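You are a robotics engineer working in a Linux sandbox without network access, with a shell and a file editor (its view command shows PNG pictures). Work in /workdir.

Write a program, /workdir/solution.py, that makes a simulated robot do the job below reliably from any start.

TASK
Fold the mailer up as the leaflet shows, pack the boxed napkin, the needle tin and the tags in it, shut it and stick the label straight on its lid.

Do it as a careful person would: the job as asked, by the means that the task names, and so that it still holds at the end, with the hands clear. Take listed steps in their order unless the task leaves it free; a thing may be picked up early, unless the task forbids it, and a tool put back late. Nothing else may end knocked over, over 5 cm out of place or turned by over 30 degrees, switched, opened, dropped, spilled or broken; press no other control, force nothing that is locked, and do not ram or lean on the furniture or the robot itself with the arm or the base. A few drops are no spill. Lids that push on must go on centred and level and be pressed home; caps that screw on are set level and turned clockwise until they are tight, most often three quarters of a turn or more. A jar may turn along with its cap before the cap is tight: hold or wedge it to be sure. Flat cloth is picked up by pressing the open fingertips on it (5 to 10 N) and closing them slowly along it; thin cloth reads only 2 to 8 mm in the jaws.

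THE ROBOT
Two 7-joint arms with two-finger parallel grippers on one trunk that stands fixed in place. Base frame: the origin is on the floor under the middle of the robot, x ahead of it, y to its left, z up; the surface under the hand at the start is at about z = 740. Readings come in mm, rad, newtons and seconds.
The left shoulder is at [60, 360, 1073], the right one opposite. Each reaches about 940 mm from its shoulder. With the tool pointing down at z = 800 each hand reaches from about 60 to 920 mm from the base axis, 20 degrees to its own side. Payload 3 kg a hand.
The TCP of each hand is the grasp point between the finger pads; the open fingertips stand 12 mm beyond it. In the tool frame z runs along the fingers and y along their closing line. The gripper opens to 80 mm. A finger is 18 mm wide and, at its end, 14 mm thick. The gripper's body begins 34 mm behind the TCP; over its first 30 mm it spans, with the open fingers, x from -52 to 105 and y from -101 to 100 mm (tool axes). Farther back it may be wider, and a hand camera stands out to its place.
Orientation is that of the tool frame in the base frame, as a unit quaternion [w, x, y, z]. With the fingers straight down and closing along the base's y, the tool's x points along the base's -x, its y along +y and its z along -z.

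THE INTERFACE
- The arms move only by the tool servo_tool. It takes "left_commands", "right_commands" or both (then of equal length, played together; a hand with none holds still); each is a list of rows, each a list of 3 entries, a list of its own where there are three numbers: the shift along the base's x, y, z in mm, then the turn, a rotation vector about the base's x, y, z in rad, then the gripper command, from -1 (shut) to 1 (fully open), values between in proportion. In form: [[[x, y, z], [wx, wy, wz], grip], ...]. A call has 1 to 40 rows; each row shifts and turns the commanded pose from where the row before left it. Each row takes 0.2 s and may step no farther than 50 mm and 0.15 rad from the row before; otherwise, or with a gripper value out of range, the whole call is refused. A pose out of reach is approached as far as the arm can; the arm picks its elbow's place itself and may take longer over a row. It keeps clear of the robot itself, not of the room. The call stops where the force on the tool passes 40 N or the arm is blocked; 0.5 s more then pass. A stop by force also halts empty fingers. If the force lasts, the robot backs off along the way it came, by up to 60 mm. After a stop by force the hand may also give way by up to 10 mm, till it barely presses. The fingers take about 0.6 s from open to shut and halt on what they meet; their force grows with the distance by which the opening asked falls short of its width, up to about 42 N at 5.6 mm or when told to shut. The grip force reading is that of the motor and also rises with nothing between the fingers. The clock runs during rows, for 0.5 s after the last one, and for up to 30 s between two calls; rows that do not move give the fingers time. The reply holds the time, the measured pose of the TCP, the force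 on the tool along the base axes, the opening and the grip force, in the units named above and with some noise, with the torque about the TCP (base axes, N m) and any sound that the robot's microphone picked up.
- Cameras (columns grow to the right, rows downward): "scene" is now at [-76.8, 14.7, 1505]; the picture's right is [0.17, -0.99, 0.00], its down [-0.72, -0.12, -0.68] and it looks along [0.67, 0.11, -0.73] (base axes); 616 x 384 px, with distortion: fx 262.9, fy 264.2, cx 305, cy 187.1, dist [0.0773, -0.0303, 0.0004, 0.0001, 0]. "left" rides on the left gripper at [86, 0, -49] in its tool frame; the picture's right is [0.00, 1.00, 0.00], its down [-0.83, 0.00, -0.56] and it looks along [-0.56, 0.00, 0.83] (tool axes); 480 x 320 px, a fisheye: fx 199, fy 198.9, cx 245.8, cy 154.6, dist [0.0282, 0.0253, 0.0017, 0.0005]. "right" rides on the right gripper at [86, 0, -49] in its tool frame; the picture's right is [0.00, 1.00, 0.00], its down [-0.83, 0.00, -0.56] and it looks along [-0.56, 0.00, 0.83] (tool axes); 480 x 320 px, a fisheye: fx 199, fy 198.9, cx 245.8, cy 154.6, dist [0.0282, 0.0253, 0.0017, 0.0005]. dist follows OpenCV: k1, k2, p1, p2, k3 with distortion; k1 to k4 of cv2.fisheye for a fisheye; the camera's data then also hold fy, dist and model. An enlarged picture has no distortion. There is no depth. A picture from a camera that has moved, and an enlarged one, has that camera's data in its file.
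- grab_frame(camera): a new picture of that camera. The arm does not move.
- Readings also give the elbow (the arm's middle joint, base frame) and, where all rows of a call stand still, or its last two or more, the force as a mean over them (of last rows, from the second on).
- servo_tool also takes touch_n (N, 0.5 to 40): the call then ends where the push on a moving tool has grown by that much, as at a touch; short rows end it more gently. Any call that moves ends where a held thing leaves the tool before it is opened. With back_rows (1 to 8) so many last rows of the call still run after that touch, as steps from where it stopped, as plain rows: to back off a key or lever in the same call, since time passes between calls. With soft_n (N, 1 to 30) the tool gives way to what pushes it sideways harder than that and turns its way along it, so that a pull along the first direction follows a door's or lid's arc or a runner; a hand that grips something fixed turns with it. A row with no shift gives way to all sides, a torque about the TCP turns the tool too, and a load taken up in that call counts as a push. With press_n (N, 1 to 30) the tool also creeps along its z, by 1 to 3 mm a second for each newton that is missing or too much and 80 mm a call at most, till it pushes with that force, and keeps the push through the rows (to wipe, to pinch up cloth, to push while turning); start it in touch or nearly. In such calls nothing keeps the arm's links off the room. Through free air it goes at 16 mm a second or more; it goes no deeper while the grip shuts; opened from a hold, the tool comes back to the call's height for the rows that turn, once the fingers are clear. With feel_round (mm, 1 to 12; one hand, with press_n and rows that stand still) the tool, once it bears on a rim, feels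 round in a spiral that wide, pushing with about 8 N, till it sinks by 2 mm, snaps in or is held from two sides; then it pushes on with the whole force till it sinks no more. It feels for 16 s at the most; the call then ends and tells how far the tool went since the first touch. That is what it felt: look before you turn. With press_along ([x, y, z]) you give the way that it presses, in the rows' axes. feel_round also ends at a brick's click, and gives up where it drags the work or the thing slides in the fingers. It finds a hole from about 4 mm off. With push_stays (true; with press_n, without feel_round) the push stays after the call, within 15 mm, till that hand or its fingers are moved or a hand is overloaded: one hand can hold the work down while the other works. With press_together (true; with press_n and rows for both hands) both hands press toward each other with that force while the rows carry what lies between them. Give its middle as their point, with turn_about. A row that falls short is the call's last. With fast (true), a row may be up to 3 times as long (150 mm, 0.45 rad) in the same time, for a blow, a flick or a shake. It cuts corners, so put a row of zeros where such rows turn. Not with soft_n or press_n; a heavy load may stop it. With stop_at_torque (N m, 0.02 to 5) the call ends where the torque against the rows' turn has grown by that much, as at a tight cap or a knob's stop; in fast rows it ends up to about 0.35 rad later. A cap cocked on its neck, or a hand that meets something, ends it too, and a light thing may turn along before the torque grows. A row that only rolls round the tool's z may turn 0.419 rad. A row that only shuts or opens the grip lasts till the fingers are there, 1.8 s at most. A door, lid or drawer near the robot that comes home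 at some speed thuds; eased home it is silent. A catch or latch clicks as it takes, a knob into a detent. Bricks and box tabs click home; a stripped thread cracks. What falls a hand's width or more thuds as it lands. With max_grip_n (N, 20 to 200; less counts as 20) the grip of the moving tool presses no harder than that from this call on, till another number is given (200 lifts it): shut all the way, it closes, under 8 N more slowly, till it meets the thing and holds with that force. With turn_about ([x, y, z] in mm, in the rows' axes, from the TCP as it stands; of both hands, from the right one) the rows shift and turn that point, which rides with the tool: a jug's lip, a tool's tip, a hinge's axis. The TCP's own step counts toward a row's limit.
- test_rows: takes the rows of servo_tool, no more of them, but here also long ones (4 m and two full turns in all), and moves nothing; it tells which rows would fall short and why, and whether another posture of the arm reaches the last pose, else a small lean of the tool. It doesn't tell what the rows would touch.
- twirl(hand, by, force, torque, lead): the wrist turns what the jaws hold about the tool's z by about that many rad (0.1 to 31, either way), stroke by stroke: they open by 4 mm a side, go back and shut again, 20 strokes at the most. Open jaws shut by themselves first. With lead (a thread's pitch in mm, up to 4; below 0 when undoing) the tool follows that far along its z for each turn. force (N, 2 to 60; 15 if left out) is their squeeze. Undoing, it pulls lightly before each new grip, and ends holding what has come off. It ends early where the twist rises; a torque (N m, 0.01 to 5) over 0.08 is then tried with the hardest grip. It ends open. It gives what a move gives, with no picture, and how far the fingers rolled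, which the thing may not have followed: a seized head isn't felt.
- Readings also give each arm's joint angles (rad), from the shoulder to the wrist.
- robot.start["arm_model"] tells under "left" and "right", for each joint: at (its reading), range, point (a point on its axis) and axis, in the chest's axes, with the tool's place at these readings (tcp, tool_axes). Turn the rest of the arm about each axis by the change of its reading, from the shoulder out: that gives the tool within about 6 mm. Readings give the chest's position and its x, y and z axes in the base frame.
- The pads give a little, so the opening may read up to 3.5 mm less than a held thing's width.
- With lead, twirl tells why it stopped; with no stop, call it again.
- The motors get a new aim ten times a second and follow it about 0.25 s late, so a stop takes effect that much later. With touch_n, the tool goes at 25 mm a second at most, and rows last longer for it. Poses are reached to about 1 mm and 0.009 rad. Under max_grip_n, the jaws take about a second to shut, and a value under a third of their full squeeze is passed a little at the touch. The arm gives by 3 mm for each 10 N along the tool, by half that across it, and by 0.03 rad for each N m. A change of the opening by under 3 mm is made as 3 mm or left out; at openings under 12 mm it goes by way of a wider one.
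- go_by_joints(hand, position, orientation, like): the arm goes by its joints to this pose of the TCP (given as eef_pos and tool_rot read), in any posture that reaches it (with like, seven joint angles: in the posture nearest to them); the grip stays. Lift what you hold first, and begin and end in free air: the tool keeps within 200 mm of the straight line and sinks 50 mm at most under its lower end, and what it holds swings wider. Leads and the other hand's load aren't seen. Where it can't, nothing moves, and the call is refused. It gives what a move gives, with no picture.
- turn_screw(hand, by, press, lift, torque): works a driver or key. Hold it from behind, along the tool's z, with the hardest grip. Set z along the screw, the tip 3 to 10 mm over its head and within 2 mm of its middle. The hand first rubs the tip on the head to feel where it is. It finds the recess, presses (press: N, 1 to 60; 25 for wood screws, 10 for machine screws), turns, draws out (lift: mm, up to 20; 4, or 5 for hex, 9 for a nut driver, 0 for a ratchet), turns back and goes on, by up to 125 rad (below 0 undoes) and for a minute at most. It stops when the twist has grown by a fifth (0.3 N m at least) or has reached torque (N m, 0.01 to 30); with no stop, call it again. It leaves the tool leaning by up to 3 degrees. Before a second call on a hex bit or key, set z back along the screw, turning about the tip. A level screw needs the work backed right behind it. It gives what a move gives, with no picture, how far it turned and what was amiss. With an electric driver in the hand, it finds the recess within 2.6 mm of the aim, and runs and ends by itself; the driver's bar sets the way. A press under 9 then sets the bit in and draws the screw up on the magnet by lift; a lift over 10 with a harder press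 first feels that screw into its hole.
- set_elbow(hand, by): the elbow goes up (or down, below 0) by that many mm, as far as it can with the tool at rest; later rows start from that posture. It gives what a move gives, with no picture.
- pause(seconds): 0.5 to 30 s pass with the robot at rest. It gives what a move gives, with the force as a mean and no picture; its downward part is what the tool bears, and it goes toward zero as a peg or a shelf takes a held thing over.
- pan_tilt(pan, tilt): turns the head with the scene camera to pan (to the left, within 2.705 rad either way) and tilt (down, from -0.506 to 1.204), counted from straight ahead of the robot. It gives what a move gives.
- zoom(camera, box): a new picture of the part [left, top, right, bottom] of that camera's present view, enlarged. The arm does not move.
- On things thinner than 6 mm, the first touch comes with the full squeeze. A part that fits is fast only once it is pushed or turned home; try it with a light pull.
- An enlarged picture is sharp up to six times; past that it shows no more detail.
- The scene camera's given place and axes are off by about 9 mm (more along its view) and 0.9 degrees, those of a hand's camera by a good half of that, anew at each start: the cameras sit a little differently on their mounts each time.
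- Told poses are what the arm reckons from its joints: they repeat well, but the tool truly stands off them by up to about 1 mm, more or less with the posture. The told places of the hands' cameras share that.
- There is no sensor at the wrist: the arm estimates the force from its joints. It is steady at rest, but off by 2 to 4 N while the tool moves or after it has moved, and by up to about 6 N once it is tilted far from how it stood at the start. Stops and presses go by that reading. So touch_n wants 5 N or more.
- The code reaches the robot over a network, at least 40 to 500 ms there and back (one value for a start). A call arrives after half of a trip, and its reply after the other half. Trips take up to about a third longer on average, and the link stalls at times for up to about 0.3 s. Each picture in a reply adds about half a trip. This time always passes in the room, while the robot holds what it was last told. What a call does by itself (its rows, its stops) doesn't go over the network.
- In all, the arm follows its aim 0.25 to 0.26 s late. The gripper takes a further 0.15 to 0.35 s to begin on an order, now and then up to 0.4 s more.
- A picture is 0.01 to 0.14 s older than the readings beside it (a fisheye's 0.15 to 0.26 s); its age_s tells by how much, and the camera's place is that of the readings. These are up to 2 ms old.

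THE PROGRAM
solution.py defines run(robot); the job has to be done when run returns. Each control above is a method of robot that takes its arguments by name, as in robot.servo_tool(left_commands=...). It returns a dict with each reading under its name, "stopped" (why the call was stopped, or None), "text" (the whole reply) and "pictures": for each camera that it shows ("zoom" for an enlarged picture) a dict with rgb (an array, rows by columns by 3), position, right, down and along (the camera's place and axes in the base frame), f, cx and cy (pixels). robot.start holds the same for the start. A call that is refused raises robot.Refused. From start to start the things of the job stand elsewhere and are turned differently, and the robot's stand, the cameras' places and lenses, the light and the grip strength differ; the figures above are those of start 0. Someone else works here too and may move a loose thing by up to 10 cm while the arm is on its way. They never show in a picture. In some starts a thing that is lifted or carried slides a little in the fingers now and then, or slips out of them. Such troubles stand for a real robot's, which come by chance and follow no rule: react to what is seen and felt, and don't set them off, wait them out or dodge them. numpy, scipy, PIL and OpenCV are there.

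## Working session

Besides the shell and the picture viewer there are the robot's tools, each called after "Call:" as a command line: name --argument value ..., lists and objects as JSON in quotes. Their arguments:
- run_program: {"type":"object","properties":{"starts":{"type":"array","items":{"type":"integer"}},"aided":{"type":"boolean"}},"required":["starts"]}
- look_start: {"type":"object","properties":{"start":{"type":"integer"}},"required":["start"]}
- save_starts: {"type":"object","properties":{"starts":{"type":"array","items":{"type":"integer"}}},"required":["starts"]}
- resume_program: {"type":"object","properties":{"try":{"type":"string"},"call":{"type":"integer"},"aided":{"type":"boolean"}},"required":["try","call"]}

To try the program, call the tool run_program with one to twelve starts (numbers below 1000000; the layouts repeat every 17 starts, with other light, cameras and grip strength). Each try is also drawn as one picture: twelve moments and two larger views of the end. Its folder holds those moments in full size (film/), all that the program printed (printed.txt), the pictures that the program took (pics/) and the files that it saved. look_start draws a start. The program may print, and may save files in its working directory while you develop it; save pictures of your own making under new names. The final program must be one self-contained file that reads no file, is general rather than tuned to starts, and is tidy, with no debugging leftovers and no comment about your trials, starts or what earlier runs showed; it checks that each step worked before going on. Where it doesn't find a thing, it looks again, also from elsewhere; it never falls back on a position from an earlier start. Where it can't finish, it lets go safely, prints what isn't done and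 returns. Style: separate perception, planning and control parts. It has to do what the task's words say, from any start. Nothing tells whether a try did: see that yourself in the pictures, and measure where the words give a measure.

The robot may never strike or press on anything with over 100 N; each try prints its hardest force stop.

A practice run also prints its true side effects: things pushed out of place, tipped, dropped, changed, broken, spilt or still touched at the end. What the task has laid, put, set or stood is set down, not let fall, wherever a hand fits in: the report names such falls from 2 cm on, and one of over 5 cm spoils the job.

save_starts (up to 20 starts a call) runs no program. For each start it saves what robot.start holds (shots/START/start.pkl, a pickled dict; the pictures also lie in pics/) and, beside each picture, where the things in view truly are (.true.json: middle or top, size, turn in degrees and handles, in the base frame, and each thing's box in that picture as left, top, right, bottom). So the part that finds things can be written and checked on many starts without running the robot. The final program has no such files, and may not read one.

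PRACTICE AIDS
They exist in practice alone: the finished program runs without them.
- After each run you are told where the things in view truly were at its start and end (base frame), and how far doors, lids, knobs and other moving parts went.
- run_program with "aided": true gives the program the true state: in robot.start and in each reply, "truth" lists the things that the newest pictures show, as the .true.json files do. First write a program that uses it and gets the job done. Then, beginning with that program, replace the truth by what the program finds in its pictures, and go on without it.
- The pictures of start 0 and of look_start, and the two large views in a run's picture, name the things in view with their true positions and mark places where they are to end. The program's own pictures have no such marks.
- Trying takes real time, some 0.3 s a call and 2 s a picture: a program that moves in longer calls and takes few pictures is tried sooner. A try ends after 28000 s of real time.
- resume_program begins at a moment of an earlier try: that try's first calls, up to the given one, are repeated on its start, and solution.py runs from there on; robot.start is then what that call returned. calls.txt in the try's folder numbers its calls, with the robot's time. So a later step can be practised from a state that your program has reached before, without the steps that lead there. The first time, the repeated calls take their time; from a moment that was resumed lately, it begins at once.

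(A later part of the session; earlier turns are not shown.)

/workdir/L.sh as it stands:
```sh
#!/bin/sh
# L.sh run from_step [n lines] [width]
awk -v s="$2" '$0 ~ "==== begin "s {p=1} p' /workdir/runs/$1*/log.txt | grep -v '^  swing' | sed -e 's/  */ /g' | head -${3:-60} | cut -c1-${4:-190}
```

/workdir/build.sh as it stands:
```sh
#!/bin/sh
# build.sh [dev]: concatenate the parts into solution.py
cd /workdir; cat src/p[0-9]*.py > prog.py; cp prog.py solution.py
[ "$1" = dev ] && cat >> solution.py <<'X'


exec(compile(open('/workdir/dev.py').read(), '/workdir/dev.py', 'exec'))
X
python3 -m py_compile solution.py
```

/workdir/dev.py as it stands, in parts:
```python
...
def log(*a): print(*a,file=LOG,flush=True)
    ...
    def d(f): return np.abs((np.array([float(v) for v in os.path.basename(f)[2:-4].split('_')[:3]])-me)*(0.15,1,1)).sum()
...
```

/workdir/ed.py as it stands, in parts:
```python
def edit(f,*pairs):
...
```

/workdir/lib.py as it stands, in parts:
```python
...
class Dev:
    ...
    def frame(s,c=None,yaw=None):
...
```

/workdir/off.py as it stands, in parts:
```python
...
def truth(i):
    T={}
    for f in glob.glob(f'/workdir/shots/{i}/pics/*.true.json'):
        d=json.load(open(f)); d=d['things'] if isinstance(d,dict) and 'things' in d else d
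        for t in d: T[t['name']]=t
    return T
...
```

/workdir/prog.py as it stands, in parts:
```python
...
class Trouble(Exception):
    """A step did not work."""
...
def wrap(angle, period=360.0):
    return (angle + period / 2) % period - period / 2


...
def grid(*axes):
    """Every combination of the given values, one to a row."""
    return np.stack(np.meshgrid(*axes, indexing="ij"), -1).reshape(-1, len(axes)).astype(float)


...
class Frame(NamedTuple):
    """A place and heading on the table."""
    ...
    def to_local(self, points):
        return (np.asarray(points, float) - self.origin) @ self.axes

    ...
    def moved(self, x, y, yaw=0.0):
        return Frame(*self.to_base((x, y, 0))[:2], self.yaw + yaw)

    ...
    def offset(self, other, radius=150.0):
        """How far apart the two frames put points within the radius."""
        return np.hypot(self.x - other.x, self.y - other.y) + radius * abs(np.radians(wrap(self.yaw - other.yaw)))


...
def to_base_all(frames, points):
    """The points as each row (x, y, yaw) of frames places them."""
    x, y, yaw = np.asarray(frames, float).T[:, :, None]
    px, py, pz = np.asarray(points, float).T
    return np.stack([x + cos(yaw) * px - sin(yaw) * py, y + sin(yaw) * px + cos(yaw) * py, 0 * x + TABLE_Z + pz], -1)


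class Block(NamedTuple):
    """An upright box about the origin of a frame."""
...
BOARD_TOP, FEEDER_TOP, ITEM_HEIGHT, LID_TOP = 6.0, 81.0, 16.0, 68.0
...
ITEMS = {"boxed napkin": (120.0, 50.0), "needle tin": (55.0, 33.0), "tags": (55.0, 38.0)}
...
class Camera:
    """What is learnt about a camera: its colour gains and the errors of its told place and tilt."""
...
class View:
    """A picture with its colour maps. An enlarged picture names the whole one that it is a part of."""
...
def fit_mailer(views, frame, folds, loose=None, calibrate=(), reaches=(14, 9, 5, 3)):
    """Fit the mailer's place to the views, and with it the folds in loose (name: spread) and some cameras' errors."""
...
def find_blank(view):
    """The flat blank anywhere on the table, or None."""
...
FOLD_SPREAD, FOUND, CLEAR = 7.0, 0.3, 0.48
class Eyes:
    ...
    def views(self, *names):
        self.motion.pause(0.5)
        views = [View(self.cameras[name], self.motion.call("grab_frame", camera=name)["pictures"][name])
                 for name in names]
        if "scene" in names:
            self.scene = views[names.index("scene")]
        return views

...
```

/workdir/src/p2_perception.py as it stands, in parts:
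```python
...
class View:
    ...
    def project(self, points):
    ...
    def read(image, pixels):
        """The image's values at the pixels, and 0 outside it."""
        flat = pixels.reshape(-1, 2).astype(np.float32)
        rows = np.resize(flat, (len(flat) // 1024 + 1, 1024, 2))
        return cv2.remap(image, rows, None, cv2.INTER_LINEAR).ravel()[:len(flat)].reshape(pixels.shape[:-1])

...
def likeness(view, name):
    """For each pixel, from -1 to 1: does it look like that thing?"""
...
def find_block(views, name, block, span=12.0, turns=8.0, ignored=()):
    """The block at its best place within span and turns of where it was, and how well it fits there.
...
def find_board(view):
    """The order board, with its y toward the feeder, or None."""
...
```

```bash
cd /workdir && ./L.sh 109_start47 napkin 90 230
```

```text
==== begin napkin
 hover:1585 t1104 r at(495,175,175) lag(0,0,0) F(0,-1,0) w24 | 
 hover:1598 t1107 r at(619,-350,250) lag(0,0,0) F(0,-2,1) w80 | L-87 T66 lw97
 FIND _spot:1689 boxed napkin (695,-341,-22) score 0.14 err[-163.3 11.8] yaw-86.4 z14 0.0s
 FIND _spot:1690 boxed napkin (546,-271,-109) score 0.95 err[-1.1 1.1] yaw0.9 z14 0.1s
 FIND _spot:1691 boxed napkin (546,-271,-109) score 0.95 err[-1.1 1.1] yaw0.9 z14 0.0s
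 FIND _spot:1689 needle tin (488,-194,66) score 0.87 err[-3.9 -1.7] yaw-0.8 z14 0.0s
 FIND _spot:1690 needle tin (488,-194,66) score 0.86 err[-3.7 -1.6] yaw-0.5 z14 0.1s
 FIND _spot:1691 needle tin (488,-194,66) score 0.86 err[-3.7 -1.6] yaw-0.5 z14 0.0s
 FIND _spot:1689 tags (847,-331,6) score 0.00 err[-385.4 82.6] yaw68.2 z14 0.0s
 FIND _spot:1690 tags (753,-405,1) score 0.00 err[-295.6 123.1] yaw72.8 z14 0.1s
 FIND _spot:1691 tags (756,-401,-8) score 0.00 err[-314.6 67.8] yaw82.4 z14 0.0s
 hover:1598 t1115 r at(20,0,175) lag(0,0,0) F(1,1,1) w70 | T66 lw97
 FIND still_there:1717 boxed napkin (546,-271,-109) score 0.93 err[-1.2 0.6] yaw0.9 z14 0.0s
 _descend:2133 t1119 r at(20,0,40) lag(0,0,0) F(-1,0,2) w70 | lw97
 FIND still_there:1717 boxed napkin (548,-269,-111) score 0.76 err[ 1.1 -0.4] yaw3.0 z14 0.0s
 TROUBLE ('a hand was held back',) ['perform:2425', 'napkin:2234', '_stow:2223', '_take:2175', '_descend:2135', 'go:1487'] F90.4 B89.3 L-87 T66 lo90 lt80 li99 lfe90 lbe90 lw97 ro90 rt81 ri99 rfe90 rbe90 rw97
 _descend:2135 t1121 r at(18,5,28) lag(-2,4,16) F(5,-6,34) w70 | lw97
 withdraw:1787 t1123 l at(-745,-390,280) lag(0,0,0) F(-1,2,2) w0 r at(18,2,32) lag(0,-2,4) F(5,-9,12) w70 | lw97
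 let_go:1781 t1125 r at(18,3,32) lag(0,-2,4) F(5,-8,12) w70 | lw97
 let_go:1782 t1126 r at(17,4,73) lag(0,1,0) F(1,1,-1) w70 | lw97
 withdraw:1796 t1128 r at(18,4,175) lag(0,0,0) F(0,-1,0) w70 | T66 lw97
 hover:1598 t1132 r at(486,-271,250) lag(0,0,0) F(1,-1,0) w80 | L-87 T66 lw97
 FIND _spot:1689 boxed napkin (545,-269,-109) score 0.71 err[0. 2.3] yaw0.9 z14 0.0s
 FIND _spot:1690 boxed napkin (545,-269,-109) score 0.71 err[0.2 2.5] yaw0.9 z14 0.1s
 FIND _spot:1691 boxed napkin (545,-270,-109) score 0.71 err[-0.2 2.2] yaw0.5 z14 0.0s
 FIND _spot:1689 needle tin (490,-195,65) score 0.98 err[-2.7 -0.3] yaw0.2 z14 0.0s
 FIND _spot:1690 needle tin (490,-195,65) score 0.98 err[-2.6 -0.4] yaw0.3 z14 0.1s
 FIND _spot:1691 needle tin (490,-195,65) score 0.98 err[-2.6 -0.4] yaw0.3 z14 0.0s
 FIND _spot:1689 tags (847,-331,6) score 0.00 err[-385.4 82.6] yaw68.2 z14 0.0s
 FIND _spot:1690 tags (736,-443,-95) score 0.00 err[-127.7 -293.9] yaw-10.6 z14 0.1s
 FIND _spot:1691 tags (717,-461,-115) score 0.00 err[ -45.8 -310.7] yaw9.1 z14 0.0s
 hover:1598 t1140 r at(-20,0,175) lag(0,0,0) F(1,0,2) w70 | lw97
 FIND still_there:1717 boxed napkin (546,-270,-109) score 0.93 err[-0.6 0.8] yaw0.5 z14 0.0s
 _descend:2133 t1144 r at(-20,0,40) lag(0,0,0) F(1,0,3) w70 | lw97
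 FIND still_there:1717 boxed napkin (544,-269,-109) score 0.57 err[-0.2 3. ] yaw0.9 z14 0.0s
 ! _descend:2135 ['stopped in row 4 (right hand): the force on the tool passed its limit at 40 N (the readings are from after the stop); the commanded pose is now the me']
 STOP _descend:2135 stopped in row 4 (right hand): the force on the tool passed its limit 
 TROUBLE ('a hand was held back',) ['perform:2425', 'napkin:2234', '_stow:2223', '_take:2175', '_descend:2135', 'go:1487'] F90.4 B89.3 L-87 T66 lo90 lt80 li99 lfe90 lbe90 lw97 ro90 rt81 ri99 rfe90 rbe90 rw97
 _descend:2135 t1151 r at(-22,4,30) lag(-2,4,18) F(10,-7,38) w70 | lw97
 withdraw:1787 t1153 l at(-747,-386,281) lag(0,-1,0) F(0,2,1) w0 r at(-22,3,34) lag(0,-1,4) F(5,-7,13) w70 | lw97
 let_go:1781 t1154 r at(-23,3,34) lag(-1,0,4) F(4,-6,13) w70 | lw97
 let_go:1782 t1155 r at(-23,3,75) lag(-1,-1,0) F(-1,1,0) w70 | lw97
 withdraw:1796 t1158 r at(-22,2,175) lag(0,-1,0) F(1,1,0) w70 | lw97
 hover:1598 t1163 r at(486,-271,250) lag(0,0,0) F(1,-1,0) w80 | L-87 T66 lw97
 FIND _spot:1689 boxed napkin (544,-269,-109) score 0.66 err[-0.1 3. ] yaw0.5 z14 0.0s
 FIND _spot:1690 boxed napkin (544,-269,-109) score 0.66 err[0.1 3. ] yaw0.5 z14 0.1s
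 FIND _spot:1691 boxed napkin (544,-269,-109) score 0.65 err[0. 3.1] yaw0.5 z14 0.0s
 FIND _spot:1689 needle tin (490,-195,65) score 0.98 err[-1.8 0.1] yaw0.2 z14 0.0s
 FIND _spot:1690 needle tin (490,-196,66) score 0.98 err[-1.4 0.3] yaw-0.5 z14 0.1s
 FIND _spot:1691 needle tin (490,-196,66) score 0.98 err[-1.4 0.3] yaw-0.5 z14 0.0s
 FIND _spot:1689 tags (847,-331,6) score 0.00 err[-384.3 83.5] yaw68.2 z14 0.0s
 FIND _spot:1690 tags (736,-443,-95) score 0.00 err[-128.8 -293. ] yaw-10.6 z14 0.1s
 FIND _spot:1691 tags (720,-447,-93) score 0.00 err[-148.6 -270.7] yaw-13.5 z14 0.0s
 hover:1598 t1171 r at(-20,0,175) lag(0,0,0) F(1,-1,2) w70 | lw97
 FIND still_there:1717 boxed napkin (546,-272,-109) score 0.94 err[-2.3 0.3] yaw0.9 z14 0.0s
 _descend:2133 t1174 r at(-21,0,40) lag(0,0,0) F(0,-1,1) w70 | lw97
 FIND still_there:1717 boxed napkin (548,-271,-108) score 0.60 err[-0.9 -1.7] yaw-0.1 z14 0.0s
 ! _descend:2135 ['stopped in row 3 (right hand): the force on the tool passed its limit at 40 N (the readings are from after the stop); the commanded pose is now the me']
 STOP _descend:2135 stopped in row 3 (right hand): the force on the tool passed its limit 
 ! _descend:2135 ['stopped in row 3 (right hand): the force on the tool passed its limit at 40 N (the readings are from after the stop); the commanded pose is now the me']
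 STOP _descend:2135 stopped in row 3 (right hand): the force on the tool passed its limit 
 ! _descend:2135 ['stopped in row 2 (right hand): the force on the tool passed its limit at 42 N (the readings are from after the stop); the commanded pose is now the me']
 STOP _descend:2135 stopped in row 2 (right hand): the force on the tool passed its limit 
 TROUBLE ('a move was stopped: stopped in row 2 (right hand): the force on the tool passed its limit at 42 N (the readings are from after the stop); the commanded pose is now the measured one',) ['perform:2425', 'napkin:2234', '_s
 _descend:2135 t1185 r at(-23,5,30) lag(0,0,0) F(-1,-3,6) w70 | lw97
 withdraw:1787 t1186 l at(-746,-390,280) lag(0,-1,0) F(0,2,2) w0 r at(-23,5,31) lag(0,0,0) F(1,-3,7) w70 | lw97
 let_go:1781 t1188 r at(-23,6,31) lag(0,0,0) F(0,-3,7) w70 | lw97
 let_go:1782 t1189 r at(-21,1,75) lag(1,-1,0) F(0,2,0) w70 | lw97
 withdraw:1796 t1192 r at(-22,1,178) lag(0,0,-1) F(1,0,0) w70 | lw97
 hover:1598 t1195 r at(486,-272,250) lag(0,0,0) F(1,-1,-1) w80 | L-87 T66 lw97
 FIND _spot:1689 boxed napkin (544,-269,-108) score 0.65 err[0. 4.2] yaw0.3 z14 0.0s
 FIND _spot:1690 boxed napkin (544,-269,-109) score 0.65 err[-0.1 4.1] yaw0.7 z14 0.1s
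 FIND _spot:1691 boxed napkin (544,-269,-109) score 0.66 err[-0.1 4. ] yaw0.7 z14 0.0s
 FIND _spot:1689 needle tin (490,-195,65) score 0.98 err[-2. 0.6] yaw0.2 z14 0.0s
 FIND _spot:1690 needle tin (490,-195,65) score 0.98 err[-1.9 0.4] yaw0.4 z14 0.1s
 FIND _spot:1691 needle tin (490,-195,65) score 0.98 err[-1.9 0.4] yaw0.4 z14 0.0s
 FIND _spot:1689 tags (847,-331,6) score 0.00 err[-384.3 83.5] yaw68.2 z14 0.0s
 FIND _spot:1690 tags (736,-443,-84) score 0.00 err[-184.5 -261.5] yaw-22.1 z14 0.1s
 FIND _spot:1691 tags (739,-456,-92) score 0.00 err[-159. -288.3] yaw-14.0 z14 0.0s
 hover:1598 t1203 r at(-20,0,175) lag(0,0,0) F(0,0,2) w70 | lw97
 FIND still_there:1717 boxed napkin (547,-270,-108) score 0.96 err[-0.9 1.3] yaw0.3 z14 0.0s
 _descend:2133 t1206 r at(-20,0,40) lag(0,0,0) F(1,0,0) w70 | lw97
 FIND still_there:1717 boxed napkin (549,-271,-108) score 0.57 err[-0.7 -1.1] yaw0.3 z14 0.0s
 TROUBLE ('a hand was held back',) ['perform:2425', 'napkin:2234', '_stow:2223', '_take:2175', '_descend:2135', 'go:1487'] F90.4 B89.3 L-87 T66 lo90 lt80 li99 lfe90 lbe90 lw97 ro90 rt81 ri99 rfe90 rbe90 rw97
 _descend:2135 t1209 r at(-22,4,29) lag(-2,3,17) F(9,-8,36) w70 | lw97
FAILED napkin
 withdraw:1787 t1211 l at(-749,-382,281) lag(0,0,0) F(-2,2,2) w0 r at(-22,3,33) lag(0,-1,4) F(3,-7,10) w70 | lw97
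 let_go:1781 t1212 r at(-22,3,33) lag(0,0,4) F(3,-7,11) w70 | lw97
 let_go:1782 t1214 r at(-22,3,74) lag(0,0,0) F(0,0,0) w70 | lw97
```

```bash
cd /workdir && cat pk.py | head -30; ls runs/109_start47*/ runs/109_start47*/film; ls runs/109_start47*/pics | tail -30; grep -n -i -E "tags|tin|napkin|feeder|board" runs/109_start47*/printed.txt | head; head -40 runs/109_start47*/log.txt | cut -c1-200
```

```text
import pickle
def pics(run):
    out=[]; f=open(f'/workdir/runs/{run}/pics.pkl','rb')
    while True:
        try: out.append(pickle.load(f))
        except Exception: break
    return (out[:-1],out[-1]) if isinstance(out[-1],dict) else (out,None)
runs/109_start47/:
calls.txt
film
film.png
log.txt
pics
pics.pkl
printed.txt
solution.py

runs/109_start47/film:
00_0s.png
01_29s.png
02_78s.png
03_118s.png
04_169s.png
05_272s.png
06_386s.png
07_611s.png
08_720s.png
09_844s.png
10_1046s.png
11_1219s.png
664_right.json
664_right.png
667_right.json
667_right.png
680_right.json
680_right.png
684_right.json
684_right.png
687_right.json
687_right.png
696_right.json
696_right.png
700_right.json
700_right.png
703_right.json
703_right.png
717_right.json
717_right.png
721_right.json
721_right.png
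724_right.json
724_right.png
739_right.json
739_right.png
743_right.json
743_right.png
746_right.json
746_right.png
753_zoom.json
753_zoom.png
2:Trying to pack the boxed napkin: a hand was held back.
3:Trying to pack the boxed napkin: a hand was held back.
4:Trying to pack the boxed napkin: a move was stopped: stopped in row 2 (right hand): the force on the tool passed its limit at 42 N (the readings are from after the stop); the commanded pose is now the measured one.
5:Trying to pack the boxed napkin: a hand was held back.
6:FAILED napkin
==== begin survey
  swing hover:1596 l t3 (420,560,1032) [-0.5 -0.4  0.   2.6  0.   0.9 -0.5]
  swing hover:1596 r t5 (440,-330,1032) [ 0.1 -0.5  0.   2.7  0.   1.   0.1]
  SEE find_blank:476 1 (536,186,-70) sup 191 mis 0.00 err[-20.8  27.8] yaw-0.1 
  FIND find_board:540 board (579,-317,-110) score 0.73  0.0s
  swing hover:1596 l t10 (563,323,1002) [ 0.1 -0.   0.   2.3  0.   0.9 -1.3]
  hover:1598             t10 l at(563,323,250) lag(0,0,0) F(2,-1,0) w80 | 
  swing hover:1596 l t15 (493,203,952) [ 0.3 -0.1  0.   2.5 -0.   0.7  0.3]
  hover:1598             t16 l at(493,204,200) lag(0,1,0) F(2,0,-1) w80 | 
  swing hover:1596 l t20 (543,133,982) [ 0.6  0.1 -0.2  2.2  0.   0.8  1.8]
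  hover:1598             t21 l at(543,134,230) lag(0,1,0) F(1,1,0) w80 | 
  swing hover:1596 l t26 (420,560,1032) [-0.5 -0.4  0.   2.6  0.   0.9 -0.5]
  swing hover:1596 r t29 (553,23,992) [ 0.6  0.3  0.   1.9 -0.   1.  -0.9]
  hover:1598             t29 r at(553,23,240) lag(0,0,0) F(2,-1,1) w80 | 
  swing hover:1596 r t34 (473,93,952) [ 0.9  0.3 -0.1  2.   0.   0.9  0.8]
  hover:1598             t35 r at(473,93,200) lag(0,0,0) F(3,0,1) w80 | 
  swing hover:1596 r t38 (579,-207,1012) [ 0.6  0.  -0.4  2.2  0.   0.9  1.3]
  hover:1598             t38 r at(579,-207,260) lag(1,0,0) F(-1,0,1) w80 | 
  SEE survey:1639 3 (555,216,-70) sup 328 mis 0.02 err[ 1.4 -0.5] yaw0.4 
  SEE survey:1640 7 (556,216,-71) sup 1304 mis 0.01 err[ 0.3 -1.1] yaw0.6 
  FIND find_board:540 board (660,-312,70) score 0.48  0.0s
  FIND survey:1652 boxed napkin (679,-351,-21) score 0.22 err[-151.9   28.7] yaw-87.3 z14 0.2s
  FIND survey:1652 needle tin (625,-266,71) score 0.01 err[ 20.3 151.4] yaw-6.4 z14 0.3s
  FIND survey:1652 tags (865,-313,26) score 0.00 err[-359.7  199.1] yaw48.5 z14 0.2s
== survey t43.1 r80 m186 (556,216,-71)  
==== begin left_inner_wall
  swing hover:1596 l t46 (574,455,927) [-0.3  0.1  0.1  2.3 -0.   0.7 -1.4]
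  swing hover:1596 r t50 (538,-23,927) [ 0.5  0.3  0.1  2.1 -0.1  0.8 -1.3]
  hover:1598             t52 l at(-145,69,175) lag(-1,-1,0) F(1,2,1) w0 r at(144,-69,175) lag(0,0,0) F(2,0,2) w0 | 
  SEE see:1663 2 (556,215,-71) sup 373 mis 0.01 err[ 0.1 -0.9] yaw0.6 
  approach:1606          t55 l at(-144,70,35) lag(0,0,0) F(0,1,2) w0 r at(144,-69,36) lag(0,1,1) F(2,-2,2) w0 | 
  SEE see:1663 2 (556,215,-71) sup 317 mis 0.00 err[ 0. -1.] yaw0.6 
  approach:1608          t58 l at(-145,69,10) lag(-1,0,0) F(0,2,1) w0 r at(144,-69,11) lag(0,1,1) F(2,0,1) w0 | 
  touch_table:1752       t59 l at(-145,69,3) lag(-1,0,0) F(0,1,0) w0 r at(144,-69,4) lag(0,0,1) F(1,0,1) w0 | 
  touch_table:1753       t61 l at(-145,69,0) lag(-1,0,3) F(0,-1,7) w0 r at(144,-69,0) lag(0,0,2) F(2,-1,6) w0 | 
  touch_table:1759       t62 l at(-145,69,2) lag(-1,0,0) F(0,1,2) w0 r at(144,-70,2) lag(0,0,0) F(1,2,1) w0 | 
  bring:1837             t63 l at(-145,69,2) lag(-1,0,1) F(0,1,2) w0 r at(144,-70,2) lag(0,0,1) F(1,2,1) w0 | 
  slide:1814             t66 l at(-127,59,1) lag(0,0,0) F(0,3,1) w0 r at(100,-167,1) lag(1,1,0) F(1,0,0) w0 | 
  bring:1839             t69 l at(-145,70,175) lag(0,1,0) F(0,1,0) w0 r at(144,-70,176) lag(0,0,0) F(2,1,-1) w0 | 
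  SEE see:1663 2 (508,211,-88) sup 343 mis 0.01 err[ 0.4 -0.5] yaw-0.2 
```

```bash
cd /workdir && python3 - <<'E'
from ed import edit
edit('p2',(('def find_board(view):','class Room:'),'''def find_board(views):
    """The likeliest place of the order board, with its y toward the feeder, and how well it fits there."""
    patches = [(view, likeness(view, name), sign, points) for view in views for name, sign, points in (
        ("feeder", 1, grid((-44, 44), (52, 95, 140), [FEEDER_TOP])),
        ("feeder", 1, grid((-20, 20), (108, 140), [FEEDER_TOP])),
        ("label", 1, grid((-12, 12), (28, 50, 72), [FEEDER_TOP])),
        ("board", 1, grid((-80, 0, 80), (-145, -90), [BOARD_TOP])),
        ("board", -1, grid((-115, 115), (-170, -100), [0])))]

    def pattern(frames):
        return sum(sign * view.read(image, view.project(to_base_all(frames, points))).mean(1)
                   for view, image, sign, points in patches) / len(patches)

    options = []
    for yaw in range(-180, 180, 30):
        frames = grid(np.arange(380, 900, 12), np.arange(-500, 100, 12), (yaw - 10, yaw, yaw + 10))
        board = Block(Frame(*frames[pattern(frames).argmax()]), 190.0, 320.0, 0.0, BOARD_TOP)
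        board, outline = find_block(views, "board", board, span=24, turns=12)
        inside = pattern(board.frame + grid((-10, -5, 0, 5, 10), (-10, -5, 0, 5, 10), [0])).max()
        options.append((board, (inside + outline) / 2))
    return max(options, key=lambda option: option[1])


'''))
E
sed -n '/^def find_board/,/^class Room/p' src/p2_perception.py | tail -8; cat ed.py; ls runs/109_start47/pics | head -30; cat runs/109_start47/pics/00[1-9]_zoom.json | head -c 600
```

```text
        board = Block(Frame(*frames[pattern(frames).argmax()]), 190.0, 320.0, 0.0, BOARD_TOP)
        board, outline = find_block(views, "board", board, span=24, turns=12)
        inside = pattern(board.frame + grid((-10, -5, 0, 5, 10), (-10, -5, 0, 5, 10), [0])).max()
        options.append((board, (inside + outline) / 2))
    return max(options, key=lambda option: option[1])


class Room:
def edit(f,*pairs):
    f='/workdir/src/'+[x for x in __import__('os').listdir('/workdir/src') if x.startswith(f)][0] if not f.endswith('.py') else f
    s=open(f).read()
    for a,b in pairs:
        if isinstance(a,tuple):
            assert s.count(a[0])==1,(f,a[0],s.count(a[0]))
            i=s.index(a[0]); j=s.index(a[1],i+1) if a[1] else len(s); s=s[:i]+b+s[j:]
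        else:
            assert s.count(a)==1,(f,a,s.count(a)); s=s.replace(a,b)
    open(f,'w').write(s)
000_left.json
000_left.png
000_right.json
000_right.png
000_scene.json
000_scene.png
005_scene.json
005_scene.png
006_zoom.json
006_zoom.png
011_left.json
011_left.png
016_left.json
016_left.png
021_left.json
021_left.png
027_right.json
027_right.png
032_right.json
032_right.png
037_right.json
037_right.png
038_zoom.json
038_zoom.png
046_left.json
046_left.png
047_right.json
047_right.png
050_left.json
050_left.png
{"position": [-78.0, -9.8, 1502.2], "right": [-0.1134, -0.9935, 0.0], "down": [-0.7467, 0.0852, -0.6596], "along": [0.6554, -0.0748, -0.7516], "f": 787.6, "cx": 530.9, "cy": 172.8, "age_s": 0.079}
```

```bash
cd /workdir && python3 - <<'E'
from ed import edit
edit('p7',('''            blank, board = find_blank(scene), find_board(scene)
            if blank and board:
                return scene, blank, board
''','''            blank, (board, score) = find_blank(scene), find_board([scene])
            if blank and score > FOUND:
                return scene, blank, board
'''),('''        board = find_board(scene)
        if seen.support < 500 or seen.misfit > 0.05 or board is None:
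            raise Trouble("the views of the blank do not agree")
''','''        if seen.support < 500 or seen.misfit > 0.05:
            raise Trouble("the views of the blank do not agree")
        board, score = find_board([scene, views[-1]])
        if score < FOUND:
            raise Trouble("the views of the order board do not agree")
'''))
E
./build.sh dev; nproc; cat > x3.py <<'E'
import os; os.environ['OMP_NUM_THREADS']='1'
from prog import *
import prog
import glob,json,PIL.Image as Im,sys,time,builtins
from off import truth
def load(f):
    p=json.load(open(f)); p['rgb']=np.array(Im.open(f[:-5]+'.png').convert('RGB')); return p
def top(views,bf):
    got=[]
    def mx(*a,**k):
        if 'key' in k: got.extend(a[0])
        return builtins.max(*a,**k)
    prog.max=mx
    b,s=find_board(views); del prog.max
    wrong=[o[1] for o in got if o[0].frame.offset(b.frame)>100]
    return 's%.2f wrong%.2f d%.0f yaw%.0f'%(s,builtins.max(wrong),np.hypot(b.frame.x-bf.x,b.frame.y-bf.y),wrap(b.frame.yaw-bf.yaw)),b
def one(d):
    n=int(d.split('start')[1])
    fs=sorted(glob.glob(d+'/pics/*.json'))
    if len(fs)<12 or open(d+'/log.txt').readline().startswith('state'): return
    kinds=[f.split('_')[-1][:-5] for f in fs[3:12]]
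    if kinds!=['scene','zoom','left','left','left','right','right','right','zoom']: return d+' other order'
    cams={k:Camera(load(d+f'/pics/000_{k}.json')) for k in ('scene','left','right')}
    scene=View(cams['scene'],load(fs[3])); views=[View(cams['scene'],load(fs[4]),scene)]+[View(cams[k],load(f)) for k,f in zip(kinds[2:8],fs[5:11])]
    T=truth(n%17); b=next((T[k] for k in ('order board','label','label feeder') if k in T),None)
    bf=Frame(*b['centre'][:2],b['yaw']).moved(0,{'order board':0,'label':-50,'label feeder':-96}[b['name']])
    blank=find_blank(scene); a,_=top([scene],bf)
    rough = fit_mailer(views[1:4], blank, {}, reaches=(60, 40, 25))
    seen = fit_mailer(views, rough.frame, {}, calibrate=cams.values(), reaches=(55, 25, 14, 8, 5, 3, 3))
    t=time.time(); c,board=top([scene,views[-1]],bf); t=time.time()-t
    close=[View(cams['scene'],load(fs[11]),scene),views[-1]]
    its=[]
    for name,size in ITEMS.items():
        anywhere = Block(board.frame.moved(0, -80), *size, BOARD_TOP, BOARD_TOP + ITEM_HEIGHT)
        blk,sc=find_block(close, name, anywhere, span=150, turns=90)
        its.append('%.2f(%d,%d)'%(sc,*bf.to_local(blk.frame.origin)[:2]))
    return f'{d[5:]} {a} || {c} {t:.1f}s '+' '.join(its)
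if __name__=='__main__':
    from multiprocessing import Pool
    ds=[d for d in sorted(glob.glob('runs/*_start*')) if int(d[5:8])>=85]
    for r in Pool(4).imap(one,ds):
        if r: print(r,flush=True)
E
time python3 x3.py
```

```text
2
088_start0 s0.63 wrong0.09 d28 yaw-2 || s0.70 wrong0.21 d2 yaw-1 1.7s 0.44(-1,-43) 0.77(-51,-118) 0.84(44,-122)
088_start10 s0.75 wrong0.32 d13 yaw1 || s0.73 wrong0.34 d1 yaw0 1.7s 0.71(0,-45) 0.98(-47,-125) 0.91(47,-124)
089_start0 s0.63 wrong0.09 d28 yaw-2 || s0.70 wrong0.21 d2 yaw-1 1.7s 0.44(0,-43) 0.78(-51,-118) 0.85(44,-123)
089_start10 s0.75 wrong0.32 d13 yaw1 || s0.73 wrong0.33 d1 yaw0 1.7s 0.71(-1,-45) 0.98(-46,-125) 0.91(47,-124)
095_start0 s0.63 wrong0.09 d28 yaw-2 || s0.70 wrong0.21 d2 yaw-1 1.7s 0.42(0,-43) 0.79(-51,-119) 0.84(44,-123)
095_start10 s0.75 wrong0.32 d13 yaw1 || s0.73 wrong0.34 d1 yaw0 1.5s 0.70(-1,-45) 0.98(-47,-125) 0.91(47,-124)
095_start9 s0.64 wrong0.12 d14 yaw0 || s0.64 wrong0.15 d1 yaw0 1.7s 0.46(0,-38) 0.89(-47,-121) 0.79(48,-126)
098_start0 s0.63 wrong0.09 d28 yaw-2 || s0.70 wrong0.22 d2 yaw-1 1.7s 0.44(0,-43) 0.81(-51,-118) 0.86(45,-123)
098_start14 s0.50 wrong0.18 d15 yaw1 || s0.64 wrong0.17 d2 yaw-0 1.6s 0.40(-2,-42) 0.79(-47,-126) 0.85(51,-128)
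098_start2 s0.58 wrong0.34 d15 yaw-0 || s0.66 wrong0.34 d2 yaw0 1.7s 0.73(-1,-43) 0.98(-44,-125) 0.98(50,-124)
098_start3 s0.84 wrong0.28 d8 yaw1 || s0.82 wrong0.14 d1 yaw-0 1.8s 0.49(-1,-37) 0.90(-48,-119) 0.89(46,-124)
099_start17 s0.64 wrong0.33 d34 yaw-1 || s0.69 wrong0.21 d2 yaw-0 1.6s 0.49(0,-39) 0.88(-51,-121) 0.87(44,-124)
099_start18 s0.62 wrong0.29 d20 yaw0 || s0.68 wrong0.27 d1 yaw-0 1.5s 0.66(1,-47) 0.85(-50,-127) 0.85(47,-128)
099_start25 s0.58 wrong0.35 d13 yaw0 || s0.64 wrong0.33 d1 yaw0 1.3s 0.48(-3,-46) 0.93(-47,-121) 0.89(47,-124)
099_start26 s0.67 wrong0.14 d20 yaw1 || s0.63 wrong0.15 d5 yaw1 1.7s 0.44(0,-40) 0.86(-45,-124) 0.80(50,-128)
106_start18 s0.62 wrong0.29 d20 yaw0 || s0.68 wrong0.28 d1 yaw-0 1.8s 0.64(2,-47) 0.89(-50,-127) 0.84(48,-128)
106_start20 s0.77 wrong0.16 d18 yaw-0 || s0.80 wrong0.12 d2 yaw-0 1.8s 0.46(0,-37) 0.88(-47,-120) 0.88(47,-125)
106_start21 s0.63 wrong0.35 d5 yaw-0 || s0.75 wrong0.26 d3 yaw0 1.5s 0.53(3,-45) 0.97(-47,-124) 0.87(47,-126)
106_start25 s0.58 wrong0.35 d13 yaw0 || s0.64 wrong0.34 d1 yaw0 1.6s 0.48(-3,-46) 0.92(-47,-121) 0.89(47,-124)
106_start26 s0.67 wrong0.08 d20 yaw1 || s0.63 wrong0.15 d4 yaw1 1.5s 0.44(1,-40) 0.88(-45,-124) 0.78(50,-128)
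106_start31 s0.44 wrong0.18 d12 yaw-1 || s0.63 wrong0.16 d2 yaw-0 1.4s 0.40(-3,-42) 0.73(-49,-125) 0.79(50,-128)
109_start39 s0.73 wrong0.31 d5 yaw0 || s0.75 wrong0.34 d3 yaw-0 1.6s 0.61(0,-47) 0.87(-47,-126) 0.71(47,-125)
109_start40 s0.69 wrong0.32 d18 yaw-0 || s0.71 wrong0.28 d2 yaw0 1.7s 0.68(-3,-44) 0.94(-46,-125) 0.90(47,-124)
runs/109_start41 other order
109_start42 s0.53 wrong0.33 d33 yaw-1 || s0.72 wrong0.34 d1 yaw-0 1.4s 0.50(-1,-44) 0.95(-46,-122) 0.92(48,-125)
109_start43 s0.64 wrong0.14 d29 yaw1 || s0.67 wrong0.10 d2 yaw0 1.9s 0.46(1,-37) 0.89(-45,-121) 0.75(49,-126)
109_start44 s0.79 wrong0.37 d23 yaw0 || s0.77 wrong0.32 d2 yaw0 1.4s 0.74(0,-45) 0.99(-45,-126) 0.84(50,-125)
runs/109_start45 other order
109_start46 s0.72 wrong0.42 d31 yaw-1 || s0.71 wrong0.27 d1 yaw-0 1.8s 0.77(1,-44) 0.98(-45,-124) 0.96(49,-123)
109_start47 s0.77 wrong0.50 d33 yaw-0 || s0.72 wrong0.38 d1 yaw-1 1.6s 0.62(0,-45) 0.78(-48,-128) 0.70(47,-128)
109_start48 s0.53 wrong0.20 d15 yaw-0 || s0.67 wrong0.18 d2 yaw-0 0.8s 0.39(-3,-43) 0.77(-48,-126) 0.84(50,-128)
109_start49 s0.62 wrong0.28 d20 yaw1 || s0.75 wrong0.22 d1 yaw1 0.9s 0.59(3,-45) 0.86(-48,-125) 0.87(49,-126)
109_start50 s0.78 wrong0.39 d20 yaw1 || s0.77 wrong0.29 d1 yaw-1 0.8s 0.61(-1,-42) 0.88(-49,-126) 0.87(46,-126)
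real	0m50.149s
user	1m33.695s
sys	0m4.845s
```

```bash
cd /workdir && ./L.sh 109_start42 lid 60 230
```

```text
==== begin lid
 hover:1598 t1327 l at(-1,210,175) lag(-1,1,0) F(-3,0,1) w0 r at(91,0,188) lag(0,0,0) F(0,0,-1) w66 | L-86 T66 lw94 rw98 napkin(-18,1,11)y0.0 le tin(-1,3,27)y0.0 tags(2,0,43)y0.0
 SEE see:1663 2 (546,200,-68) sup 275 mis 0.02 err[1.5 0.6] yaw0.1 rw101/98 lw97/94 T68/66 L-88/-86
 approach:1606 t1330 l at(0,210,143) lag(0,0,0) F(-1,-2,4) w0 r at(90,0,103) lag(0,0,1) F(-2,1,0) w66 | L-86 T66 rw98 napkin(-17,2,11)y0.0 le tin(-1,4,27)y0.0 tags(3,1,43)y0.0
 SEE see:1663 2 (547,200,-68) sup 150 mis 0.17 err[1.2 0. ] yaw0.0 rw103/98 T77/66 L-88/-86
 approach:1608 t1334 l at(0,210,119) lag(0,0,1) F(-2,-1,2) w0 r at(90,0,78) lag(-1,0,1) F(-1,-1,0) w66 | L-86 T66 rw98 napkin(-18,2,11)y0.0 le tin(-1,3,27)y0.0 tags(3,1,43)y0.0
 bear_down:1768 t1335 r at(90,0,71) lag(-1,0,0) F(-1,0,1) w66 | L-86 T66 rw98 napkin(-18,2,11)y0.0 le tin(-1,3,27)y0.0 tags(3,1,43)y0.0
 bear_down:1770 t1337 r at(91,0,66) lag(0,1,5) F(-1,2,9) w66 | L-86 T66 rw98 napkin(-18,2,11)y0.0 le tin(-1,3,27)y0.0 tags(2,0,43)y0.0
 bear_down:1773 t1338 r at(93,-1,65) lag(1,2,8) F(-1,2,16) w65 | L-86 T66 rw98 napkin(-18,2,11)y0.0 le tin(-1,3,27)y0.0 tags(2,0,43)y0.0
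 lid:2271 t1342 l at(0,163,109) lag(0,0,1) F(-2,0,0) w0 | L-89 T95 lw94 rw98 napkin(-18,2,11)y0.0 le tin(-1,3,27)y0.0 tags(2,0,43)y0.0
 lid:2272 t1352 l at(0,-60,102) lag(0,-1,1) F(-2,-3,4) w0 | L63 T77 lw94 rw98 napkin(-18,1,11)y0.0 le tin(-1,2,27)y0.0 tags(2,0,43)y1.0
 lid:2274 t1355 l at(-1,-1,212) lag(-1,0,0) F(-3,-1,0) w0 | L10 T68 rw98 napkin(-18,1,11)y0.0 le tin(-1,2,27)y0.0 tags(2,0,43)y0.0
 lid:2278 t1370 l at(-1,-69,70) lag(-1,0,1) F(-2,0,2) w0 | L65 T104 lw94 rw98 napkin(-18,1,11)y0.0 le tin(-1,2,27)y0.0 tags(2,0,43)y0.0
 lid:2279 t1374 l at(1,-79,35) lag(1,0,9) F(-5,-4,23) w0 | L82 T96 rw98 napkin(-18,2,11)y0.0 le tin(-1,2,27)y0.0 tags(1,0,43)y0.0
 ! lid:2280 ['stopped in row 9 (left hand): the force on the tool passed its limit at 40 N (the readings are from after the stop); the commanded pose is now the mea']
 STOP lid:2280 stopped in row 9 (left hand): the force on the tool passed its limit a
 ! lid:2280 ['stopped in row 14 (left hand): the force on the tool passed its limit at 40 N (the readings are from after the stop); the commanded pose is now the me']
 STOP lid:2280 stopped in row 14 (left hand): the force on the tool passed its limit 
 TROUBLE ('a move was stopped: stopped in row 9 (left hand): the force on the tool passed its limit at 40 N (the readings are from after the stop); the commanded pose is now the measured one',) ['perform:2425', 'lid:2280', 'go:148
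 lid:2280 t1382 l at(2,-76,33) lag(0,0,0) F(-3,-2,6) w0 | L83 T96 rw98 napkin(-16,3,11)y0.0 le tin(1,5,27)y0.0 tags(3,3,43)y0.0
 withdraw:1787 t1382 l at(3,-76,33) lag(0,0,0) F(-3,-3,7) w0 r at(94,0,64) lag(0,0,0) F(0,1,3) w66 | L83 T95 rw98 napkin(-16,3,11)y0.0 le tin(1,5,27)y0.0 tags(3,3,43)y0.0
 let_go:1781 t1384 l at(2,-77,33) lag(0,0,0) F(-3,-3,6) w0 | L83 T95 rw98 napkin(-16,3,11)y0.0 le tin(1,5,27)y0.0 tags(4,2,43)y0.0
 let_go:1782 t1385 l at(1,-80,77) lag(-1,0,-1) F(0,0,0) w0 | L82 T96 rw98 napkin(-16,3,11)y0.0 le tin(1,5,27)y0.0 tags(4,2,43)y0.0
 let_go:1781 t1387 r at(94,0,64) lag(0,0,0) F(0,1,3) w66 | L82 T96 rw98 napkin(-16,3,11)y0.0 le tin(1,5,27)y0.0 tags(4,2,43)y0.0
 let_go:1782 t1388 r at(119,-1,100) lag(-1,-1,0) F(-2,0,0) w66 | L82 T96 rw98 napkin(-16,3,11)y0.0 le tin(1,5,27)y0.0 tags(4,2,43)y0.0
 withdraw:1795 t1390 l at(1,-81,175) lag(0,-1,-1) F(-1,-2,0) w0 r at(120,-1,199) lag(0,-1,0) F(-1,-1,-2) w66 | L82 T96 lw103 rw98 napkin(-16,3,11)y0.0 le tin(1,5,27)y0.0 tags(4,2,43)y0.0
 hover:1591 t1392 l at(-73,-51,175) lag(-1,-1,-2) F(-2,0,2) w0 r at(194,-30,198) lag(0,0,-1) F(-2,1,0) w66 | L82 T96 lw103 napkin(-16,3,11)y0.0 le tin(1,5,27)y0.0 tags(4,2,43)y0.0
 hover:1598 t1402 l at(-91,30,260) lag(-1,0,0) F(-1,-1,3) w0 | L82 T96 lw103 napkin(-16,3,11)y0.0 le tin(1,5,27)y0.0 tags(4,2,43)y0.0
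 SEE reassess:1743 2 (548,202,-68) sup 240 mis 0.37 err[ 2. -0.9] yaw0.3 
 LIKE reassess:1745 lid [90] true 82 {'90': 0, '65': -1114, '40': -3196, '10': -6485, '-30': -14312, '-88': -16722}
 SEE reassess:1743 2 (548,202,-68) sup 318 mis 0.06 err[ 2. -1.2] yaw0.1 
 LIKE reassess:1745 lid [90] true 82 {'90': 0, '65': -1112, '40': -3206, '10': -6506, '-30': -14368, '-88': -16773}
 hover:1598 t1410 l at(0,209,175) lag(0,0,0) F(-2,0,-1) w0 r at(91,0,188) lag(0,0,0) F(-1,1,0) w66 | L82 T96 rw98 napkin(-15,0,11)y0.0 le tin(2,2,27)y0.0 tags(6,0,43)y0.0
 SEE see:1663 2 (547,202,-68) sup 321 mis 0.01 err[2.1 0.2] yaw0.3 rw94/98 T78/96 L83/82
 approach:1606 t1414 l at(0,209,143) lag(0,0,0) F(-1,1,2) w0 r at(90,0,103) lag(-1,0,0) F(-2,0,0) w66 | L82 T96 rw98 napkin(-15,2,11)y0.0 le tin(2,3,27)y0.0 tags(6,1,43)y0.0
 SEE see:1663 2 (547,201,-69) sup 239 mis 0.01 err[1.2 0.1] yaw0.6 rw96/98 T79/96 L83/82
 approach:1608 t1417 l at(0,209,118) lag(0,-1,0) F(-1,1,2) w0 r at(90,0,78) lag(-1,0,1) F(-2,-1,0) w66 | L82 T96 rw98 napkin(-15,1,11)y0.0 le tin(2,3,27)y0.0 tags(5,1,43)y0.0
 bear_down:1768 t1418 r at(90,0,71) lag(-1,0,0) F(-1,0,-1) w66 | L82 T96 rw98 napkin(-15,1,11)y0.0 le tin(2,3,27)y0.0 tags(5,1,43)y0.0
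 bear_down:1770 t1420 r at(92,-1,66) lag(1,1,4) F(-2,2,8) w66 | L82 T96 rw98 napkin(-15,1,11)y0.0 le tin(2,3,27)y0.0 tags(5,1,43)y0.0
 bear_down:1773 t1421 r at(92,-1,66) lag(0,2,9) F(-2,0,16) w66 | L82 T96 rw98 napkin(-15,1,11)y0.0 le tin(2,3,27)y0.0 tags(5,1,43)y0.0
 lid:2271 t1425 l at(0,162,109) lag(0,-1,1) F(-3,2,2) w0 | L82 T96 rw98 napkin(-15,1,11)y0.0 le tin(2,3,27)y0.0 tags(5,1,43)y0.0
 lid:2272 t1435 l at(-1,-60,102) lag(-1,0,0) F(-2,0,3) w0 | L82 T96 lw103 rw98 napkin(-15,1,11)y0.0 le tin(2,3,27)y0.0 tags(5,1,43)y0.0
 lid:2274 t1438 l at(-1,-2,212) lag(-1,-1,0) F(-1,0,0) w0 | L82 T96 rw98 napkin(-15,1,11)y0.0 le tin(2,3,27)y0.0 tags(5,1,43)y0.0
 lid:2278 t1453 l at(2,-66,77) lag(2,3,9) F(-4,6,18) w1 | L82 T97 lw106 rw98 napkin(-17,-7,13)y-1.0t3 le tin(-1,-5,29)y0.0t3 tags(3,-8,45)y0.0t3
 ! lid:2279 ['stopped in row 11 (left hand): the force on the tool passed its limit at 40 N (the readings are from after the stop); the commanded pose is now the me']
 STOP lid:2279 stopped in row 11 (left hand): the force on the tool passed its limit 
 ! lid:2279 ['stopped in row 5 (left hand): the force on the tool passed its limit at 40 N (the readings are from after the stop); the commanded pose is now the mea']
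 STOP lid:2279 stopped in row 5 (left hand): the force on the tool passed its limit a
 ! lid:2279 ['stopped in row 15 (left hand): the force on the tool passed its limit at 40 N (the readings are from after the stop); the commanded pose is now the me']
 STOP lid:2279 stopped in row 15 (left hand): the force on the tool passed its limit 
 TROUBLE ('a move was stopped: stopped in row 5 (left hand): the force on the tool passed its limit at 40 N (the readings are from after the stop); the commanded pose is now the measured one',) ['perform:2425', 'lid:2279', 'go:148
 lid:2279 t1467 l at(3,-77,56) lag(0,0,0) F(-1,-3,9) w0 | L92 T88 lw128 rw98 napkin(-13,-8,11)y-1.0 le tin(3,-5,27)y0.0 tags(5,-7,43)y0.0
 withdraw:1787 t1468 l at(3,-77,56) lag(0,0,0) F(-2,-3,9) w0 r at(94,-1,62) lag(0,0,0) F(-1,1,2) w66 | L92 T88 lw128 rw98 napkin(-13,-8,11)y-1.0 le tin(3,-5,27)y0.0 tags(5,-7,43)y0.0
 let_go:1781 t1470 l at(3,-77,56) lag(0,0,0) F(-2,-3,10) w0 | L92 T88 lw128 rw98 napkin(-13,-8,11)y-1.0 le tin(3,-5,27)y0.0 tags(5,-7,43)y0.0
 let_go:1782 t1471 l at(3,-80,99) lag(0,0,-2) F(-2,-1,2) w0 | L92 T88 lw128 rw98 napkin(-15,-8,11)y-1.0 le tin(2,-5,27)y0.0 tags(5,-8,43)y0.0
 let_go:1781 t1472 r at(94,-2,62) lag(0,0,0) F(-1,-1,3) w66 | L92 T88 lw128 rw98 napkin(-15,-8,11)y-1.0 le tin(2,-5,27)y0.0 tags(5,-8,43)y0.0
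 let_go:1782 t1474 r at(120,-2,98) lag(0,-1,-1) F(-1,0,0) w66 | L92 T88 lw128 rw98 napkin(-15,-8,11)y-1.0 le tin(2,-5,27)y0.0 tags(5,-8,43)y0.0
 withdraw:1795 t1476 l at(2,-80,189) lag(-1,-1,-2) F(-1,0,2) w0 r at(120,-1,187) lag(0,0,-1) F(-1,0,-2) w66 | L92 T88 rw98 napkin(-15,-8,11)y-1.0 le tin(2,-5,27)y0.0 tags(5,-8,43)y0.0
 hover:1591 t1477 l at(-72,-50,190) lag(-1,0,-2) F(-1,-2,2) w0 r at(193,-31,188) lag(-2,0,-1) F(-1,0,0) w66 | L92 T88 lw128 napkin(-15,-8,11)y-1.0 le tin(2,-5,27)y0.0 tags(5,-8,43)y0.0
 hover:1598 t1487 l at(-90,30,260) lag(0,0,0) F(-3,0,1) w0 | L92 T88 lw128 napkin(-15,-8,11)y-1.0 le tin(2,-5,27)y0.0 tags(5,-8,43)y0.0
```

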